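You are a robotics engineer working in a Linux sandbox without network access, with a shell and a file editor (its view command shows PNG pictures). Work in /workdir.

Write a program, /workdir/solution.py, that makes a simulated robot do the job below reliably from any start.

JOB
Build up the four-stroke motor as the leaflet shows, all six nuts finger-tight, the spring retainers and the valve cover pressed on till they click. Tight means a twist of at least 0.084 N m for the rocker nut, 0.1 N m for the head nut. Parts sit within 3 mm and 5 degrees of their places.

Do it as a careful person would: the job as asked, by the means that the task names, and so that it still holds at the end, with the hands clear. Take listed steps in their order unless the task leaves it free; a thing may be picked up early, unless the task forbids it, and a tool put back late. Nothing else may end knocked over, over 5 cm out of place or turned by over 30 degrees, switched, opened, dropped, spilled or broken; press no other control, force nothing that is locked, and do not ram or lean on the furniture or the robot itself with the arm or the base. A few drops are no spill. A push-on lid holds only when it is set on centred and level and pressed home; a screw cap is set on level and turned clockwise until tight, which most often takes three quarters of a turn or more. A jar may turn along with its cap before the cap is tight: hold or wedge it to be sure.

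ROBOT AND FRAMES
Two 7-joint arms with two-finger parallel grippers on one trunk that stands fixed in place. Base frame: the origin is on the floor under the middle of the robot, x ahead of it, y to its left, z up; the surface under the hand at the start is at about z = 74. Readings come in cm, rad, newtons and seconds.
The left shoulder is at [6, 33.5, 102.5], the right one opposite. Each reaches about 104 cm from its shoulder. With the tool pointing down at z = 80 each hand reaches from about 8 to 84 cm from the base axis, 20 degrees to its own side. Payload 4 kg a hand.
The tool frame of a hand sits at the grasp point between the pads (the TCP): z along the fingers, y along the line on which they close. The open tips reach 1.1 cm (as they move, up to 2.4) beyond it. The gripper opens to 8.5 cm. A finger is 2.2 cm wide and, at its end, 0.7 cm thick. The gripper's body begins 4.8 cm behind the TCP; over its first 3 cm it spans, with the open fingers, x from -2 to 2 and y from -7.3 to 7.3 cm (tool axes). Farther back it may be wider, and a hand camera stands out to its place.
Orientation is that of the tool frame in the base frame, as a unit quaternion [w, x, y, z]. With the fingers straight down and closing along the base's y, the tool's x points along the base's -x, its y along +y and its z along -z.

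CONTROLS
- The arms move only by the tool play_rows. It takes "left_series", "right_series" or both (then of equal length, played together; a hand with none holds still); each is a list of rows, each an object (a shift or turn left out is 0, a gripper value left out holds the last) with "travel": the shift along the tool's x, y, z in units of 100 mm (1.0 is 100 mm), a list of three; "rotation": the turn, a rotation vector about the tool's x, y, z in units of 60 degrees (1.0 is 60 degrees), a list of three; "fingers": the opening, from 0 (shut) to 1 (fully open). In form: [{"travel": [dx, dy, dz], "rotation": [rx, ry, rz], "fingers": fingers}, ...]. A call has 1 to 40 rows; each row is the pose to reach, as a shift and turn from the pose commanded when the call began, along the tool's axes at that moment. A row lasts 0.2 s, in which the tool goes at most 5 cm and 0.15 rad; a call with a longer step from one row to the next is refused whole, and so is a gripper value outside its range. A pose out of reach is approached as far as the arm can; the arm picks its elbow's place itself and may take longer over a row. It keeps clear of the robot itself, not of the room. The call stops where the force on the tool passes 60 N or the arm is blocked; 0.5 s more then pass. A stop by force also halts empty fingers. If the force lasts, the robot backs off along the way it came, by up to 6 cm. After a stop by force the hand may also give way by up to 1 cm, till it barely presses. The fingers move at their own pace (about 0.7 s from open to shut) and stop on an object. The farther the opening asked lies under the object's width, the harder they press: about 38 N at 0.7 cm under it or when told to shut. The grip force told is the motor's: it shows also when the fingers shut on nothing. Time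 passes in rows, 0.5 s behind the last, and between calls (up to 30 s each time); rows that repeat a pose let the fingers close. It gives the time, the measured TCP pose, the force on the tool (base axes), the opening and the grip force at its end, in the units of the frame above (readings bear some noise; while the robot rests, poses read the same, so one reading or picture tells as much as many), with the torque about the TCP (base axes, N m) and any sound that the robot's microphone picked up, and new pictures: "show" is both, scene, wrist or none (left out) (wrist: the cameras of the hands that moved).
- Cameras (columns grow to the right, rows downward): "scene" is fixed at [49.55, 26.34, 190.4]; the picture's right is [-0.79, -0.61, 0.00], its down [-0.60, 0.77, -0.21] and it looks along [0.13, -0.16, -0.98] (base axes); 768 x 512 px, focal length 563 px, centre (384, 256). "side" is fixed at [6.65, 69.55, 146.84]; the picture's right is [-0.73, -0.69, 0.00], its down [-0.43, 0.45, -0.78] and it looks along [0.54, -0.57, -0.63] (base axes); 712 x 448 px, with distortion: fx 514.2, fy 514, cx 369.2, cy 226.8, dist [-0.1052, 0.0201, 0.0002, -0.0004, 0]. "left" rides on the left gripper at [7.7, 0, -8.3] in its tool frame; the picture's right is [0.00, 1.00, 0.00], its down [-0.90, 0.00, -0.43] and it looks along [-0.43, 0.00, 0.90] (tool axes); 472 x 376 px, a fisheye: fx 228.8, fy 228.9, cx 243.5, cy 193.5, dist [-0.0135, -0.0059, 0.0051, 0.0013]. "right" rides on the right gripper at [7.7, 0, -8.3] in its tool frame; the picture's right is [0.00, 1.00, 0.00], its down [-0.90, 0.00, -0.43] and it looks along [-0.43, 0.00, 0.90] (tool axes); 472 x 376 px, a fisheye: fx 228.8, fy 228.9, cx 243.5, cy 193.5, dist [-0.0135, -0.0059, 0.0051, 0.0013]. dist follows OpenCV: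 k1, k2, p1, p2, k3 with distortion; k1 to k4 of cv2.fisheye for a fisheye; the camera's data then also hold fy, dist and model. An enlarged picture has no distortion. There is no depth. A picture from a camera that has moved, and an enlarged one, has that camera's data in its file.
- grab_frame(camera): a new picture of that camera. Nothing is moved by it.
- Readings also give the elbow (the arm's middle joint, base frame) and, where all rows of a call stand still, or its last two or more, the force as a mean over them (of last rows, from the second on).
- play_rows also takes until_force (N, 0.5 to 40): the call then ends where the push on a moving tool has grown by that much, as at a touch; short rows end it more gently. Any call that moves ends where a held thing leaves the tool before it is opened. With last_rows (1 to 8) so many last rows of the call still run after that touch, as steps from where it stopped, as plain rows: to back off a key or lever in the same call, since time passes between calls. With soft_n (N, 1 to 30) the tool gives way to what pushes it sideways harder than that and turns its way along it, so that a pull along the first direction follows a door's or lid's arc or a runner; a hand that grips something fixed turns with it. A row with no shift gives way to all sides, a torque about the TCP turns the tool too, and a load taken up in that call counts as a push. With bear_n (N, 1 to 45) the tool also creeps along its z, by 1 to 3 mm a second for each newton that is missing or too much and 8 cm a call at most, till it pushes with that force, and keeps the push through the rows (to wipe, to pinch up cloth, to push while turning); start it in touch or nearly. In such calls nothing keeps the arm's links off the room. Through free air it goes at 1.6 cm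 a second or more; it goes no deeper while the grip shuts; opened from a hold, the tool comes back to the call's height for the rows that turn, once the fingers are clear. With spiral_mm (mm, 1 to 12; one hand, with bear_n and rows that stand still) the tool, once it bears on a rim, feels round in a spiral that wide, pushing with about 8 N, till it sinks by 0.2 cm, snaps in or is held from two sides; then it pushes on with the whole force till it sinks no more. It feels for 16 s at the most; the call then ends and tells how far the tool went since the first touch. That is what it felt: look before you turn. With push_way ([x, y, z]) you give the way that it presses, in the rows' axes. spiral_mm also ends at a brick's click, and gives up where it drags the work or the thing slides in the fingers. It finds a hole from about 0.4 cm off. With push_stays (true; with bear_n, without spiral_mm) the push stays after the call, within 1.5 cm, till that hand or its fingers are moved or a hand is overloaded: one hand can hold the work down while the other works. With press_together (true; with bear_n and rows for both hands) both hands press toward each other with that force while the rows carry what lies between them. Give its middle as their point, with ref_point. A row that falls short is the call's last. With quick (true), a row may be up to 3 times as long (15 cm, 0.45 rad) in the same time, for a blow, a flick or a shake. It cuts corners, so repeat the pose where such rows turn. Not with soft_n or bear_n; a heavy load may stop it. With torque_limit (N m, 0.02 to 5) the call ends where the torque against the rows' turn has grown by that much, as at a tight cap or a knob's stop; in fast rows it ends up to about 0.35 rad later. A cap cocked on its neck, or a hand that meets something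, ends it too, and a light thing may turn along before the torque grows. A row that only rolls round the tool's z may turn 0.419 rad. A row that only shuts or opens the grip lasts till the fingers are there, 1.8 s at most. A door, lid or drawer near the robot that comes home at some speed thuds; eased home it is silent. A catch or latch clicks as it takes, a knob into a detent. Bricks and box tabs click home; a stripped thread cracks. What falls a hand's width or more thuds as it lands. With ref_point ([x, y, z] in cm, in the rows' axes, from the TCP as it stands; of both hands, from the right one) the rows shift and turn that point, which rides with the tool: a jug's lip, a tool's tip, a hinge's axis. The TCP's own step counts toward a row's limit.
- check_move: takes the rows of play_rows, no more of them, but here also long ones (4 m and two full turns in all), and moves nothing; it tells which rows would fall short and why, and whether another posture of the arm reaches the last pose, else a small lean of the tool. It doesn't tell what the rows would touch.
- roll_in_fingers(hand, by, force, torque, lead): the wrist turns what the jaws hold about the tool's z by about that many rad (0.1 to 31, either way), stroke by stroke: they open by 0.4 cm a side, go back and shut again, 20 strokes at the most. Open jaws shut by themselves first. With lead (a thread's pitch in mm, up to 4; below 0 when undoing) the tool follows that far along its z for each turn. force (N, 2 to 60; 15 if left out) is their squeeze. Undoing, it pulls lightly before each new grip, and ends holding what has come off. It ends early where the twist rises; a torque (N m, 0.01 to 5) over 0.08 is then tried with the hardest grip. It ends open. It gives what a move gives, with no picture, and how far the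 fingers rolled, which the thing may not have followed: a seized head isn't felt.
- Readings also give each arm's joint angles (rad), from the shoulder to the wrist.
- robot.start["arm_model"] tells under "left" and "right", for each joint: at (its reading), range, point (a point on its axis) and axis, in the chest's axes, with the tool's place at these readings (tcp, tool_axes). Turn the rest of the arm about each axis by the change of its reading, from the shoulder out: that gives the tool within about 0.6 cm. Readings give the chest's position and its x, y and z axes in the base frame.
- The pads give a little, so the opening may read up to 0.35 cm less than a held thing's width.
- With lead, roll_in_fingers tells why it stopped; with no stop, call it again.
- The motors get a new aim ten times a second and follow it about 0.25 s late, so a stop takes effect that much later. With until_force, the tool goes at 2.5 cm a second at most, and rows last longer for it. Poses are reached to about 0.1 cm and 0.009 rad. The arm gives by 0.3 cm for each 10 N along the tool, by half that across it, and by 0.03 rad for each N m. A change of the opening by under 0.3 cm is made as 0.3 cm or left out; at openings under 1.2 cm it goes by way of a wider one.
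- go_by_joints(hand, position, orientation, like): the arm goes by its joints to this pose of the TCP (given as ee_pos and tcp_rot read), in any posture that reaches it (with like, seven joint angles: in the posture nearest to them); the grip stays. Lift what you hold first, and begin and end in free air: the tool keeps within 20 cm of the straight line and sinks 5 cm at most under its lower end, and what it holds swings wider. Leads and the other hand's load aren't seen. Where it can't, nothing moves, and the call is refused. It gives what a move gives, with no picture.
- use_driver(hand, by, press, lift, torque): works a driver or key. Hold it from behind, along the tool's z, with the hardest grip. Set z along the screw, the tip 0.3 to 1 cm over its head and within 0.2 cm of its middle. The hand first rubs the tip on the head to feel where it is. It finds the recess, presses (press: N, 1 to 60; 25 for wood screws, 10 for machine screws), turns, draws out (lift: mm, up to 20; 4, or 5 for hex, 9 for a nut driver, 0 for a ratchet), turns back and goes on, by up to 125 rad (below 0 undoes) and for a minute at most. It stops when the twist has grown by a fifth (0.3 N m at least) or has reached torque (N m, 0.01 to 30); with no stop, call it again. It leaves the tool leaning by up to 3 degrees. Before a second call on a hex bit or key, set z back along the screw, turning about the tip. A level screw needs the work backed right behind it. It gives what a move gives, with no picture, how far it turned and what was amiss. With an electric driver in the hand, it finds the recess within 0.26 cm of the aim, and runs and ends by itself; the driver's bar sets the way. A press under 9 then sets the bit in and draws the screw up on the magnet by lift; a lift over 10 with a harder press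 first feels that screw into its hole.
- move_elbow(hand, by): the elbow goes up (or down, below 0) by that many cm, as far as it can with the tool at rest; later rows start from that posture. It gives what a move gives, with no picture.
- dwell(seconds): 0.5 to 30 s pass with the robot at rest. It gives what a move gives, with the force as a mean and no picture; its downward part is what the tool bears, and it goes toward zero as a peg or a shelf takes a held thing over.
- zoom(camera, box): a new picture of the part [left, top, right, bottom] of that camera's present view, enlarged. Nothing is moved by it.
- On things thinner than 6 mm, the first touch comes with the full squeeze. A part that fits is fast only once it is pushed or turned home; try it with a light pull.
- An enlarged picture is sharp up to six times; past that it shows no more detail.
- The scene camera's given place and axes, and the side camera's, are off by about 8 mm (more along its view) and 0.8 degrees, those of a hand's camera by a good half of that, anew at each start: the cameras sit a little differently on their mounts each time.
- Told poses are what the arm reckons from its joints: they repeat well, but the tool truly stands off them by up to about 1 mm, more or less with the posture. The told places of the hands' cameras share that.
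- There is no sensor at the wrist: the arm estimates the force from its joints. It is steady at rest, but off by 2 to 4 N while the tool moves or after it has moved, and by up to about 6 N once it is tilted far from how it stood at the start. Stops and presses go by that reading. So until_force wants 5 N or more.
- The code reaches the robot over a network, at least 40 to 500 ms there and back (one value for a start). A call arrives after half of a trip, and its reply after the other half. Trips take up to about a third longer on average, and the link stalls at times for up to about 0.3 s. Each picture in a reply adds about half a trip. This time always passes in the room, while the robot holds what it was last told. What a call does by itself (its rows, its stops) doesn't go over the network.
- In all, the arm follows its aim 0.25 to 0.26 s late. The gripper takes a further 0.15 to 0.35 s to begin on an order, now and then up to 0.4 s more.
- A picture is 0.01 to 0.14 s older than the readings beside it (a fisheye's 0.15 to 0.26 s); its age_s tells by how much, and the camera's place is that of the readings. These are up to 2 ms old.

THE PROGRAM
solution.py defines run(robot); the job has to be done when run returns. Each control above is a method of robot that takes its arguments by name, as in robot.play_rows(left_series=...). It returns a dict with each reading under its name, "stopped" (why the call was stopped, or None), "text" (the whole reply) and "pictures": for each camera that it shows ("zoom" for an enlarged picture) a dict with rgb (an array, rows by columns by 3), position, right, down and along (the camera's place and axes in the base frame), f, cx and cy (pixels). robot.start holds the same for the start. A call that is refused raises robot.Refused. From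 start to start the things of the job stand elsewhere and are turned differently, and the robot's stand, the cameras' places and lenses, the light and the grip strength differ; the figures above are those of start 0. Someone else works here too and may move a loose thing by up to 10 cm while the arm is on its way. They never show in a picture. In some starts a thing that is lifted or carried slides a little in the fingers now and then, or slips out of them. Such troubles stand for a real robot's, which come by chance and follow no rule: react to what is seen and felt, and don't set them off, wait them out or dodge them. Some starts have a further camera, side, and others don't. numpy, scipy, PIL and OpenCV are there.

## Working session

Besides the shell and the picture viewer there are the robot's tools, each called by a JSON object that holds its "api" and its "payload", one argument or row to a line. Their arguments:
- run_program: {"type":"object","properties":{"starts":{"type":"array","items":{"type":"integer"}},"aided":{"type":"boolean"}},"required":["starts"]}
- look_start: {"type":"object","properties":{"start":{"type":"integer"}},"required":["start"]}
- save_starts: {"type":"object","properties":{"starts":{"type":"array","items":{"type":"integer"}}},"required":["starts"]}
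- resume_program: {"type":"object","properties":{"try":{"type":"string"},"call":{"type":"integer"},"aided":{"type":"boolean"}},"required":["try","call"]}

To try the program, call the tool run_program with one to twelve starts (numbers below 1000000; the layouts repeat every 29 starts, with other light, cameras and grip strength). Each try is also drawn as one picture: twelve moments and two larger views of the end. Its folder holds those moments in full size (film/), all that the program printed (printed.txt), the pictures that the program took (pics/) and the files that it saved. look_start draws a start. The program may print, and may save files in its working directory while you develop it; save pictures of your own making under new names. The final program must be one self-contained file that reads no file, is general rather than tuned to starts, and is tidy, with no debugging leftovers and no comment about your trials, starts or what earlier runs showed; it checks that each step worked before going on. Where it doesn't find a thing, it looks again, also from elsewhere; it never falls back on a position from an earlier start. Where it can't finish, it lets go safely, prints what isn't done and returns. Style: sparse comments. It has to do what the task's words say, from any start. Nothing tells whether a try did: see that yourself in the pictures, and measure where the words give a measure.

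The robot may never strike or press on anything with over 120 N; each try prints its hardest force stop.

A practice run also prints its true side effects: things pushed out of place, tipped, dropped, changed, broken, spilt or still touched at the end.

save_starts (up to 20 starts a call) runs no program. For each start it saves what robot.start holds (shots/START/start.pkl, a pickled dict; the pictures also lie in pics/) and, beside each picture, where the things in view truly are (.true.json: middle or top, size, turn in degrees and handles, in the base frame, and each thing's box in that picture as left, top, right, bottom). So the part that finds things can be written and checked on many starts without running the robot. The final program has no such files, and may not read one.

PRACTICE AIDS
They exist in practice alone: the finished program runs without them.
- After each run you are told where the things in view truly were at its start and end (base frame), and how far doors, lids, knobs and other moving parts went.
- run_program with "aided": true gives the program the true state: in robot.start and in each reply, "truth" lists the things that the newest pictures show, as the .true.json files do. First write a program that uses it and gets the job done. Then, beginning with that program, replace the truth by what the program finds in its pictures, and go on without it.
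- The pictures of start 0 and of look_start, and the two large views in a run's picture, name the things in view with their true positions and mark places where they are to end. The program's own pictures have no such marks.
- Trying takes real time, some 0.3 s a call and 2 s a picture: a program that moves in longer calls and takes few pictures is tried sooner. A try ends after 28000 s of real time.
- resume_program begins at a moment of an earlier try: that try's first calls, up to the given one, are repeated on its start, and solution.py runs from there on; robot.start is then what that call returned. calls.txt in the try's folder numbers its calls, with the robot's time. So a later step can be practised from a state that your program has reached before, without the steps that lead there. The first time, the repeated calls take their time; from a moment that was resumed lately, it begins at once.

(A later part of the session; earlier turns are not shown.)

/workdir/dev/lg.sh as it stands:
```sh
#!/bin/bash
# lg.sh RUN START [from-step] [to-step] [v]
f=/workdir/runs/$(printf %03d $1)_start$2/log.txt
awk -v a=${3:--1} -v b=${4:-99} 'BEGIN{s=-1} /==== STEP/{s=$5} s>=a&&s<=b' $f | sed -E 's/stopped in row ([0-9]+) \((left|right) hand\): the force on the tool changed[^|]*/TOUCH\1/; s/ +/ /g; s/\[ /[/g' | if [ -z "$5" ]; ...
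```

```bash
cd /workdir; cat > dev/ev.sh <<'EOF'
#!/bin/bash
# ev.sh RUN START from to : condensed events
W=400 /workdir/dev/lg.sh $1 $2 $3 $4 | grep -a -v '\] sight\|\] bottom\|FIND_AGAIN\|RECOVER\|ROCKERS\|\] gauge .* q 0.[5-9].*d(tool) \[-\?0\.[01]\?[0-9]\? -\?0\.[01]\?[0-9]\? -\?0\.[01]\?[0-9]\?\] r(tool) \[-\?[0-4]\.[0-9]\? -\?[0-4]\.[0-9]\? -\?[0-4]\.' | sed -E 's/ [0-9]+s\]/]/; s/d\(base\) \[[^]]*\] //; s/ y-?[0-9.]+ t/ t/; s/ \[[0-9.]+, [0-9.]+\]$//; s/ roll .*//; s/ forced 0//; s/ risk 0.0//; s/ fall 0.0//; s/\(tool\)//g; s/0\.([0-9])/.\1/g; s/ r \[-?\.? ?[^]]*\] at/ at/' | cut -c1-${C:-150}
EOF
chmod +x dev/ev.sh; dev/ev.sh 35 1 2 17 | grep -av '\] locate\|\] check\|seat err'
```

```text
[235] ==== STEP 2 head nut (-5.2, 3.8) real 810
[235] TAKE head nut [5.14 -38.05 74.8 ] q.61 right final cost 3.6 grip 0 slant 6 6
[245] FORCED DROP head nut [46.61 -1.11 8.37]
[245] TROUBLE Trouble('forced drop') ['mount', 'put_on']
[254] inspect head nut q .44 d [1.63 3.77 -.83] at [5.46 -2.55 74.85] TRUE head nut [.06 .01 -.05] t95
[254] INSPECTED head nut True up -.1 [.25 .5 .32 .19 .44 .25]
[254] TAKE head nut [53.52 -26.83 74.8 ] q.66 right final cost 3.6 grip 0 slant 6 6
[273] ==== STEP 6 guide plate (0, 0) real 954
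[273] TAKE guide plate [6.92 14.54 74.85] q.85 right final cost 4.8 grip 0 slant 0 0
[294] ==== STEP 7 push rod (-1.9, 2.6) real 1026
[294] TAKE push rod [68.84 -26.26 8.15] q.65 right final cost 1.4 grip 0 slant 8 7
[303] TROUBLE Trouble('the push rod slipped out') ['mount', 'put_on', 'travel', 'follow', 'play', 'note']
[312] inspect push rod q .48 d [7.03 2.69 .01] at [54.71 -8.33 74.29] TRUE push rod [.2 -.14 .01] t90
[312] INSPECTED push rod True up .0 [.54 .48]
[312] TAKE push rod [67.7 -21.7 8.15] q.65 right final cost 1.4 grip 0 slant 8 7
[334] ==== STEP 9 spring (-1.9, -2.6) real 1151
[334] TAKE spring [57.05 -33.44 75.2 ] q.89 right final cost 2.3 grip 0 slant 4 4
[344] FORCED DROP spring [43.82 2.22 8.82]
[344] TROUBLE Trouble('forced drop') ['mount', 'put_on']
[353] inspect spring q .75 d [1.15 1.4 -.98] at [45.62 2.04 74.98] TRUE blue valve spring [-.02 -.03 .02] t90
[353] INSPECTED spring True up -.0 [.3 .77 .32 .75]
[353] TAKE spring [76.47 -27.91 75.2 ] q.90 right SHIFT cost 4.9 risk 1.0 grip 0 slant 20 20
[368] TAKE spring [38. 6. 75.2] q.83 right final cost 2.3 grip 0 slant 4 4
[376] TROUBLE Trouble('the spring slipped out') ['mount', 'put_on', 'insert', 'travel', 'follow', 'play', 'note']
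[385] inspect spring q .72 d [-1.98 -2.08 -.98] at [42.37 4.11 74.98] TRUE blue valve spring [.01 -.04 .02] t90
[385] INSPECTED spring True up -.0 [.33 .73 .35 .72]
[385] TAKE spring [46.82 1.93 74.98] q.75 right SHIFT cost .5 grip 1 slant 0 0
[401] TAKE spring [43.19 3.24 74.98] q.72 right UP cost 13.8 grip 1 slant 45 45
[416] TAKE spring [42. 2. 75.2] q.74 right final cost 2.3 grip 0 slant 4 4
[427] gauge spring q .81 d [-.02 0. 0. ] at [64.33 -1.23 91.04] TRUE blue valve spring [-.05 .02 -.04] t0
[437] ==== STEP 11 retainer (-1.9, -2.6) real 1467
[437] TAKE retainer [36. -8. 74.38] q.75 left final cost 2.4 grip 0 slant 0 0
[449] FORCED DROP retainer [43.54 .48 8.09]
[449] TROUBLE Trouble('forced drop') ['mount', 'put_on']
[457] inspect retainer q -1 d [0. 0. 0.] at [43.54 .48 74. ] TRUE spring retainer [3.76 3.32 .03] t180
[457] INSPECTED retainer False up 1.0 [.19 .07 .19]
[487] inspect retainer q .75 d [.29 .16 -0. ] at [47.25 3.78 74.75] TRUE spring retainer [.05 .02 .02] t180
[487] INSPECTED retainer True up -1.0 [.64 .34 .81 .56 .29 .75]
[487] STOCK sidesteps 4 retainer(47,4,74,-1).75 MISSING []
[487] TAKE retainer [46. -10. 74.38] q.79 left final cost 2.4 grip 0 slant 0 0
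[514] PRESSED True
[515] ==== STEP 13 rocker (-1.9, .0) real 1703
[515] TAKE rocker [64.09 -15.4 74.6 ] q.79 right SHIFT cost 3.2 risk .3 grip 1 slant 16 16
[533] TAKE rocker [40. -6. 74.6] q.79 left final cost 1.7 grip 0 slant 2 2
[546] FORCED DROP rocker [41.52 -6.12 81.93]
[546] TROUBLE Trouble('forced drop') ['mount', 'put_on']
[555] inspect rocker q .82 d [3.04 -3.03 .01] at [45.81 -6.14 74. ] TRUE rocker arm [.19 .04 0. ] t0
[555] INSPECTED rocker True up 1.0 [.8 .5 .71 .82 .48 .62]
[555] TAKE rocker [45.81 -6.14 74.6 ] q.82 right final cost 1.7 grip 0 slant 0 0
[567] FORCED DROP rocker [4.91 -5.93 81.25]
[567] TROUBLE Trouble('forced drop') ['mount', 'put_on']
[576] inspect rocker q .73 d [1.3 -1.54 -1.21] at [4.74 -3.92 75.2 ] TRUE rocker arm [-.04 -.08 -0. ] t180
[576] INSPECTED rocker True up -1.0 [.64 .49 .73 .63 .49 .73]
[576] TAKE rocker [78.03 -1.4 74.6 ] q.85 right SHIFT cost 6.7 risk 2.2 grip 0 slant 20 20 forced 10
[593] TAKE rocker [36. 6. 74.6] q.90 right final cost 1.8 grip 0 slant 2 2
[604] gauge rocker q .75 d [-.04 -.01 -0. ] at [66.77 -1.22 92.04] TRUE rocker arm [-.09 .02 -.04] t0
[613] ==== STEP 15 rocker nut (-1.9, .0) real 2020
[613] TAKE rocker nut [7.65 -44.31 74.65] q.58 right SHIFT cost .9 grip 1 slant 0 0
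[628] TAKE rocker nut [38. 6. 74.65] q.74 right UP cost 15.4 grip 1 slant 45 45
[638] gauge rocker nut q .73 d [.09 -.01 0. ] at [37.87 5.98 75.93] TRUE spring retainer [9.38 -2.18 -2.48] t180
[643] TAKE rocker nut [38. 6. 74.94] q.72 right final cost 1.5 grip 0 slant 2 2
[653] FORCED DROP rocker nut [39.97 5.88 81.32]
[653] TROUBLE Trouble('forced drop') ['mount', 'put_on']
[662] inspect rocker nut q .85 d [-4.01 -3.29 .01] at [33.87 5.37 74.65] TRUE rocker arm [6.55 -1.27 -.05] t180
[662] INSPECTED rocker nut True up .0 [.79 .15 .17 .85 .19 .2 ]
[662] TAKE rocker nut [34.15 6.27 74.65] q.85 right SHIFT cost .7 grip 1 slant 0 0
[677] TAKE rocker nut [38. 6. 74.65] q.70 right UP cost 15.4 grip 1 slant 45 45
[687] gauge rocker nut q .77 d [.09 -0. 0. ] at [37.88 5.98 75.92] TRUE spring retainer [9.37 -2.18 -2.47] t180
[692] TAKE rocker nut [38. 6. 74.94] q.71 right final cost 1.5 grip 0 slant 2 2
[710] ==== STEP 17 cover (0, 0) real 2326
[715] TAKE cover [74.3 29.38 77.65] q.80 left final cost 2.7 grip 0 slant 12 12
[723] TROUBLE Trouble('the cover slipped out') ['mount', 'put_on', 'travel', 'follow', 'play', 'note']
[732] inspect cover q .48 d [3.49 -6.57 -.01] at [59.62 29.54 74. ] TRUE blue valve spring [-13.62 -15.54 -2.65] t90
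[732] INSPECTED cover True up 1.0 [.18 .27 .22 .33 .48 .24 .39 .47]
[735] TAKE cover [59.62 29.54 77.65] q.48 left final cost 2.3 grip 0 slant 12 12
[746] FORCED DROP cover [42.71 -18.9 85.49]
[746] TROUBLE Trouble('forced drop') ['mount', 'put_on']
[755] inspect cover q .78 d [.56 -6.18 .01] at [48.35 -16.31 74. ] TRUE head nut [5.15 -1.49 -2.85] t0
[755] INSPECTED cover True up 1.0 [.79 .4 .54 .56 .78 .43 .45 .52]
[760] TAKE cover [48.35 -16.31 77.65] q.78 right final cost 1.4 grip 0 slant 4 4
[770] FORCED DROP cover [4.56 -19.79 84.87]
[770] TROUBLE Trouble('forced drop') ['mount', 'put_on']
[778] inspect cover q -1 d [0. 0. 0.] at [4.56 -19.79 74. ] TRUE head nut [12.94 -7.01 -2.85] t0
[778] INSPECTED cover False up 1.0 [.08 .12 .13 .12]
[806] inspect cover q .84 d [-.04 .08 -0. ] at [59.65 -14.1 81.3 ] TRUE push rod [-5.64 11.1 -3.35] t90
[806] INSPECTED cover True up -1.0 [.36 .6 .47 .87 .38 .53 .41 .84]
[806] STOCK sidesteps 4 cover(60,-14,74,-1).84 MISSING []
[806] TAKE cover [59.64 -14.1 77.65] q.84 right UP cost 13.3 grip 3 slant 45 45
[825] inspect cover q .82 d [1.26 -.11 -0. ] at [44.71 -18.62 77.79] TRUE head nut [12.29 -7.14 -3. ] t0
[825] INSPECTED cover True up .0 [.3 .85 .43 .52 .27 .82 .33 .37]
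[825] TAKE cover [41.21 -19.66 77.8 ] q.82 left UP cost 13.5 grip 1 slant 45 45
[835] TROUBLE Trouble('the cover slipped out') ['mount', 'put_on', 'fetch', 'shift', 'put_down', 'travel', 'follow', 'play', 'note']
[844] inspect cover q .8 d [2.47 -2.56 .01] at [44.7 -19.96 74. ] TRUE head nut [8.8 -6.84 -2.85] t0
[844] INSPECTED cover True up 1.0 [.47 .3 .4 .41 .8 .33 .52 .46]
[850] TAKE cover [44.7 -19.96 77.65] q.80 right final cost 1.6 grip 0 slant 4 4
[858] TROUBLE Trouble('the cover slipped out') ['mount', 'put_on', 'insert', 'travel', 'follow', 'play', 'note']
[867] inspect cover q .77 d [-2.17 .99 0. ] at [51.23 -15.27 74. ] TRUE head nut [2.27 -11.53 -2.85] t0
[867] INSPECTED cover True up 1.0 [.73 .48 .49 .34 .77 .38 .42 .47]
[870] TAKE cover [51.23 -15.27 77.65] q.77 right final cost 1.3 grip 0 slant 4 4
[880] gauge cover q .78 d [-.11 -.02 .37] at [66.93 -3.12 92.86] TRUE rocker arm [-.05 1.91 -6.11] t0
[894] PRESSED True
[895] WITHDRAW 
[902] END real 2843 cpu 163 mem 373 {'OPENBLAS_NUM_THREADS': '1', 'OMP_NUM_THREADS': '1'}
```

```bash
cd /workdir && dev/lg.sh 35 10 11 11 v | tail -42 | cut -c1-250 | head -30; dev/ev.sh 35 8 17 17 | head -24
```

```text
[365 520s] . l 23 [50.77 5.76 90.53] e [-23.37 3.23 11.81] F [0.9 1.4 1.1] M0.03 w 1.91 30.7 q [0. 1.5 -2. 1.5 1.6 2. 3.1] left hand out of reach, approached as far as the arm can: row 1 (row 1: joint 6, 7 at its end (1 is at the 
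[365 520s] TROUBLE in recover Trouble('the left arm did not get through') ['recover', 'free_hands', 'put_down', 'travel', 'follow']
[365 520s] RECOVER
[366 522s] . dwell [50.77 5.76 90.52] e [0. 0. -0.01] 
[367 523s] . l 5 [50.75 5.76 90.58] e [-0.02 0. 0.05] F [0.3 1.3 0.1] M0.07 w 1.91 30.6 q [-0. 1.3 -1.8 1.5 1.5 1.8 2.6] 
[368 525s] . l 27 [51.86 5.16 90.54] e [-22.28 2.63 11.82] F [0.4 1.8 -0.1] M-0.03 w 1.91 30.5 q [0. 1.5 -2. 1.5 1.7 2. 3.1] left hand out of reach, approached as far as the arm can: row 5 (row 5: joint 6, 7 at its end (1 is at th
[369 526s] . l 23 [51.86 5.18 90.49] e [-22.28 2.65 11.77] F [0.7 1.6 -0.5] M0.00 w 1.91 30.5 q [0. 1.5 -2. 1.5 1.6 2. 3.1] left hand out of reach, approached as far as the arm can: row 1 (row 1: joint 6, 7 at its end (1 is at the
[370 526s] . l 23 [51.86 5.18 90.5 ] e [-22.28 2.65 11.78] F [0.6 1.7 -0.4] M0.00 w 1.91 30.1 q [0. 1.5 -2. 1.5 1.6 2. 3.1] left hand out of reach, approached as far as the arm can: row 1 (row 1: joint 6, 7 at its end (1 is at the
[370 526s] TROUBLE in recover Trouble('the left arm did not get through') ['recover', 'free_hands', 'put_down', 'travel', 'follow']
[370 526s] RECOVER
[371 528s] . dwell [51.87 5.18 90.5 ] e [0.01 0. 0. ] 
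[372 529s] . l 5 [51.82 5.21 90.5 ] e [-0.04 0.03 0. ] F [1.5 1.8 -0.2] M-0.05 w 1.91 30.4 q [-0. 1.3 -1.8 1.5 1.5 1.8 2.6] 
[373 532s] . l 28 [52.68 4.81 90.45] e [-21.46 2.28 11.73] F [-0.5 0.8 0.9] M0.08 w 1.91 30.3 q [0.1 1.5 -2. 1.4 1.6 2. 3.1] left hand out of reach, approached as far as the arm can: row 6 (row 6: joint 6, 7 at its end (1 is at th
[374 532s] . l 24 [52.69 4.81 90.48] e [-21.45 2.28 11.76] F [-0.4 1.3 0.3] M0.07 w 1.91 30.6 q [0. 1.5 -2. 1.4 1.6 2. 3.1] left hand out of reach, approached as far as the arm can: row 2 (row 2: joint 7 at its end (1 is at the sh
[375 534s] . l 24 [52.69 4.81 90.45] e [-21.45 2.28 11.73] F [-0.3 1.2 0.4] M0.08 w 1.91 30.6 q [0. 1.5 -2. 1.4 1.6 2. 3.1] left hand out of reach, approached as far as the arm can: row 2 (row 2: joint 6, 7 at its end (1 is at the
[375 534s] TROUBLE in recover Trouble('the left arm did not get through') ['recover', 'free_hands', 'put_down', 'travel', 'follow']
[375 534s] STEP FAILED Traceback (most recent call last):
 File "solution.py", line 2296, in _
 try: return old(s, step, place)
 ~~~^^^^^^^^^^^^^^^^
 File "solution.py", line 2151, in persist
 raise Trouble(reason)
<run_path>.Trouble: the left arm did not get through

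[375 534s] WITHDRAW 
[376 535s] . dwell [52.68 4.8 90.34] e [-0.01 -0.01 -0.11] 
[377 536s] . dwell [52.68 4.8 90.34] e [-0.01 -0.01 -0.11] 
[378 537s] . l 5 [52.7 4.82 90.37] e [0.01 0.01 -0.08] F [-1.3 0.8 1.3] M-0.03 w 1.91 29.8 q [-0. 1.3 -1.8 1.4 1.4 1.8 2.6] 
[379 540s] . l 28 [53.4 4.38 90.28] e [-20.74 1.85 11.56] F [0.9 1.7 0.6] M0.04 w 1.91 30.3 q [0. 1.4 -1.9 1.4 1.6 1.9 3.1] left hand out of reach, approached as far as the arm can: row 6 (row 6: joint 7 at its end (1 is at the sh
[380 541s] . l 24 [53.4 4.38 90.28] e [-20.74 1.85 11.56] F [-0.1 1.1 0.8] M0.08 w 1.91 30.5 q [0. 1.5 -2. 1.4 1.6 2. 3.1] left hand out of reach, approached as far as the arm can: row 2 (row 2: joint 7 at its end (1 is at the sho
[730] ==== STEP 17 cover (0, 0) real 1666
[733] TAKE cover [67.79 51.2 77.65] q.83 left final cost .8 grip 0 slant 0 0
[736] locate cover q .77 d [.12 .19 .01] at [67.66 51.02 73.99] TRUE push rod [-3.16 -42.22 6.56] t0
[743] FORCED DROP cover [41.31 -21.29 84.39]
[743] TROUBLE Trouble('forced drop') ['mount', 'put_on']
[752] inspect cover q -1 d [0. 0. 0.] at [41.31 -21.29 74. ] TRUE rocker arm [11.39 -4.71 -3.05] t0
[752] INSPECTED cover False up 1.0 [.07 .22 .17 .06]
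[782] inspect cover q .81 d [-.04 .13 0. ] at [47.82 -3.8 81.3 ] TRUE head nut [4.98 -3. -2.95] t95
[782] INSPECTED cover True up -1.0 [.45 .61 .54 .9 .31 .53 .45 .81]
[782] STOCK sidesteps 4 cover(48,-4,74,-1).81 MISSING []
[782] TAKE cover [47.82 -3.8 77.65] q.81 left UP cost 13.4 grip 3 slant 45 45
[787] locate cover q .88 d [-.19 -.11 -.2 ] at [48. -3.56 81.3 ] TRUE head nut [4.8 -3.24 -2.95] t95
[804] inspect cover q -1 d [3.93 -6.37 -3.59] at [41.88 -2.26 81.3 ] TRUE rocker arm [1.82 -5.74 -3.05] t0
[804] INSPECTED cover False up -1.0 [.27 .32 .25 .46 .21 .29 .23 .41]
[834] inspect cover q -1 d [.06 .13 0. ] at [42.18 -19.1 81.3 ] TRUE rocker arm [1.52 -6.89 -3.05] t0
[834] INSPECTED cover False up -1.0 [.27 .36 .37 .58 .2 .26 .28 .42]
[838] inspect cover q -1 d [-1.83 -.99 -3.5 ] at [41.69 -19.27 81.3 ] TRUE rocker arm [11.01 -6.73 -3.05] t0
[838] INSPECTED cover False up -1.0 [.23 .22 .18 .47 .2 .32 .23 .34]
[838] STOCK sidesteps 4 MISSING ['cover']
[838] SURVEY 
[955] inspect head nut q .64 d [-.06 .13 -0. ] at [51.99 -6.44 74.85] TRUE head nut [.07 -.07 -.05] t95
[955] INSPECTED head nut True up -.1 [.27 .65 .32 .26 .64 .29]
[955] STOCK sidesteps 3 head nut(53,-7,74,-0).64 MISSING ['cover']
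[955] SURVEY 
```

```bash
cd /workdir && grep -a -H 'END real' runs/03[0-5]_start*/log.txt | sed 's/runs.//; s/.log.txt//; s/ mem.*//' | awk '{printf "%s %s r%s c%s; ", $1,$2,$5,$7} END{print ""}'; for s in 1 8 10 11; do grep -a '==== STEP' runs/035_start$s/log.txt | awk '{printf "%s %s; ", $1, $NF}'; echo; done; nproc; uptime; ps aux --sort=-%cpu | head -5 | cut -c1-150; time python -c "
s=0
for i in range(10**7): s+=i"
```

```text
030_start25:[133 120s] r220 c25; 030_start26:[133 130s] r226 c24; 030_start27:[134 124s] r221 c22; 030_start28:[135 115s] r209 c23; 031_start18:[219 307s] r291 c33; 031_start19:[232 394s] r350 c35; 032_start29:[988 2766s] r4743 c88; 032_start32:[1200 2380s] r3853 c119; 032_start34:[812 1394s] r1612 c75; 032_start36:[865 2172s] r3287 c89; 032_start38:[978 2379s] r3694 c106; 032_start41:[920 2270s] r3493 c99; 032_start42:[944 2618s] r4716 c87; 032_start46:[893 2043s] r3335 c93; 032_start48:[850 2182s] r3546 c79; 032_start51:[1948 3463s] r4987 c198; 032_start54:[1788 2923s] r4771 c248; 032_start57:[1038 2088s] r3337 c104; 033_start57:[196 201s] r134 c2; 034_start59:[12127 13931s] r20906 c1369; 034_start60:[907 2084s] r3481 c90; 034_start61:[1000 2380s] r4008 c108; 034_start62:[12628 15064s] r22217 c1622; 034_start64:[1320 2500s] r4166 c166; 034_start73:[1148 2353s] r4067 c131; 034_start74:[8301 10598s] r15281 c2075; 034_start84:[5629 6828s] r10105 c471; 034_start86:[2174 3518s] r5602 c191; 035_start1:[902 1917s] r2843 c163; 035_start10:[391 555s] r794 c61; 035_start11:[737 1181s] r1943 c108; 035_start8:[1353 1757s] r2735 c231; 
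[20 43; [157 334; [235 810; [273 954; [294 1026; [334 1151; [437 1467; [515 1703; [613 2020; [710 2326; 
[20 30; [156 257; [179 325; [316 607; [337 653; [381 761; [423 871; [552 1187; [652 1439; [730 1666; 
[20 29; [158 258; [181 328; [219 399; [240 444; [284 530; [327 619; 
[20 29; [160 240; [199 351; [236 435; [257 476; [307 602; [349 688; [394 805; [499 1080; [596 1347; 
2
 09:10:37 up 19:07,  0 users,  load average: 0.47, 0.22, 0.18
USER       PID %CPU %MEM    VSZ   RSS TTY      STAT START   TIME COMMAND
root         1  0.8  0.3  67684 14648 ?        S<Ll Dec27   9:52 /process_api --firecracker-init --addr 0.0.0.0:2024 --max-ws-buffer-size 32768 --bloc
root        53  0.4  0.0      0     0 ?        S    Dec27   5:43 [kswapd0]
root     31746  0.2  0.0      0     0 ?        I    07:56   0:13 [kdamond.0]
real	0m0.868s
user	0m0.864s
sys	0m0.000s
```

```bash
cd /workdir && dev/lg.sh 35 10 11 11 v | head -22 | cut -c1-210; python dev/mv.py 35 8,1 '804,834,838,732,825,844' 3 400
```

```text
[327 455s] ==== STEP 11 retainer (-1.9, -2.6) real 619
[327 455s] TAKE retainer [73.93 2.55 74.37] q0.82 left final cost 4.2 risk 1.0 fall 0.0 grip 0 slant 4 4 forced 0 roll -0.4 -0.2
[328 460s] . l 13 g3.1 [74.19 2.59 79.18] e [0.02 0.04 -0.02] F [1.1 0.7 1. ] M0.09 w 3.13 0.1 q [0.4 1.4 -0.4 0.2 0.4 1.5 -0.5] 
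[329 461s] . dwell [74.22 2.55 79.24] e [0.05 0. 0.04] 
[330 462s] . dwell [74.22 2.55 79.23] e [0.05 0. 0.03] 
[331 462s] locate retainer q 0.78 d(base) [-0.04 -0.02 0. ] d(tool) [-0.04 0.02 -0. ] r(tool) [-0. 0. -0.] at [73.9 2.53 74. ] TRUE spring retainer [0. -0.03 0.03] y-32.0 t0 [74.0, 74.7]
[332 464s] . l 4 [74.16 2.52 78.47] e [0.02 -0.01 0.02] F [1.4 0.7 1. ] M0.09 w 3.13 0.1 q [0.4 1.4 -0.4 0.2 0.4 1.5 -0.5] 
[333 465s] . l 6 {'until_force': 8} [74.14 2.51 76.74] e [0. -0.02 0.04] F [0.1 0.2 0.9] M0.09 w 3.13 0.0 q [0.4 1.4 -0.4 0.3 0.4 1.4 -0.5] 
[334 467s] . l 1 g1.3 [74.14 2.51 76.72] e [0. -0.02 0.02] F [0.1 0.3 0.8] M0.09 w 1.91 30.3 q [0.4 1.4 -0.4 0.3 0.4 1.4 -0.5] 
[335 469s] . l 4 [74.16 2.56 78.22] e [0.02 0.03 0.02] F [-0.5 0.4 -1.7] M-0.06 w 1.91 29.8 q [0.4 1.4 -0.4 0.2 0.4 1.5 -0.5] 
[336 478s] . l 40 [39.95 12.03 79.33] e [-0.05 0.03 -0.03] F [0.6 0.7 1.2] M0.06 w 1.91 30.0 q [0.2 0.7 -0.8 2.2 1.3 0.7 1.3] 
[337 482s] . l 28 [40.01 11.98 79.55] e [0.01 -0.02 -2.12] F [0.4 1.9 0.2] M-0.01 w 1.91 30.1 q [-0.1 1.1 -1.4 2.2 1.5 1.3 3.1] left hand out of reach, approached as far as the arm can: row 16 (row 16: joint 7 
[338 484s] . l 14 [39.95 12.07 79.51] e [-0.05 0.07 -2.16] F [0.9 0.5 0.3] M0.01 w 1.91 30.4 q [-0.1 1.4 -1.6 2.2 1.6 1.7 3.1] left hand out of reach, approached as far as the arm can: row 2 (row 2: joint 7 at 
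[339 485s] . l 14 [40.01 12.11 79.6 ] e [0.01 0.11 -2.07] F [-0.1 1. 0.7] M0.01 w 1.91 30.6 q [-0.1 1.4 -1.6 2.2 1.6 1.7 3.1] left hand out of reach, approached as far as the arm can: row 2 (row 2: joint 7 at i
[339 485s] TROUBLE Trouble('the left arm did not get through') ['mount', 'put_on', 'travel', 'follow']
[339 485s] RECOVER
[340 486s] . dwell [40.01 12.09 79.58] e [0. -0.02 -0.02] 
[341 488s] . l 5 [39.96 12.09 79.55] e [-0.05 -0.02 -0.05] F [0.8 1.3 0.7] M0.05 w 1.91 30.3 q [-0.1 1.4 -1.6 2.2 1.6 1.6 2.6] 
[342 491s] . l 27 [43.13 10.22 86.28] e [-31.01 7.69 7.56] F [-0.6 1.1 -1.8] M-0.11 w 1.91 31.0 q [-0. 1.5 -2. 2. 1.6 2.1 3.1] left hand out of reach, approached as far as the arm can: row 7 (row 7: joint 6, 7 
[343 492s] . l 21 [43.11 10.21 86.35] e [-31.03 7.68 7.63] F [-0.6 1.1 -1.8] M-0.08 w 1.91 30.4 q [-0. 1.5 -2. 2. 1.6 2.1 3.1] left hand out of reach, approached as far as the arm can: row 1 (row 1: joint 6, 7 
[344 492s] . l 21 [43.11 10.22 86.35] e [-31.03 7.69 7.63] F [-0.7 1. -1.8] M-0.08 w 1.91 29.9 q [-0. 1.5 -2. 2. 1.6 2.1 3.1] left hand out of reach, approached as far as the arm can: row 1 (row 1: joint 6, 7 a
[344 492s] TROUBLE in recover Trouble('the left arm did not get through') ['recover', 'free_hands', 'put_down', 'travel', 'follow']
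```

```bash
cd /workdir && wc -l src/*.py
```

```text
   119 src/10_geom.py
   293 src/15_shape.py
   145 src/17_kinds.py
   141 src/20_view.py
    71 src/25_fit.py
   152 src/27_detect.py
   229 src/30_arm.py
    90 src/40_terrain.py
   171 src/50_plan.py
   346 src/60_bench.py
   407 src/70_job.py
  2164 total
```

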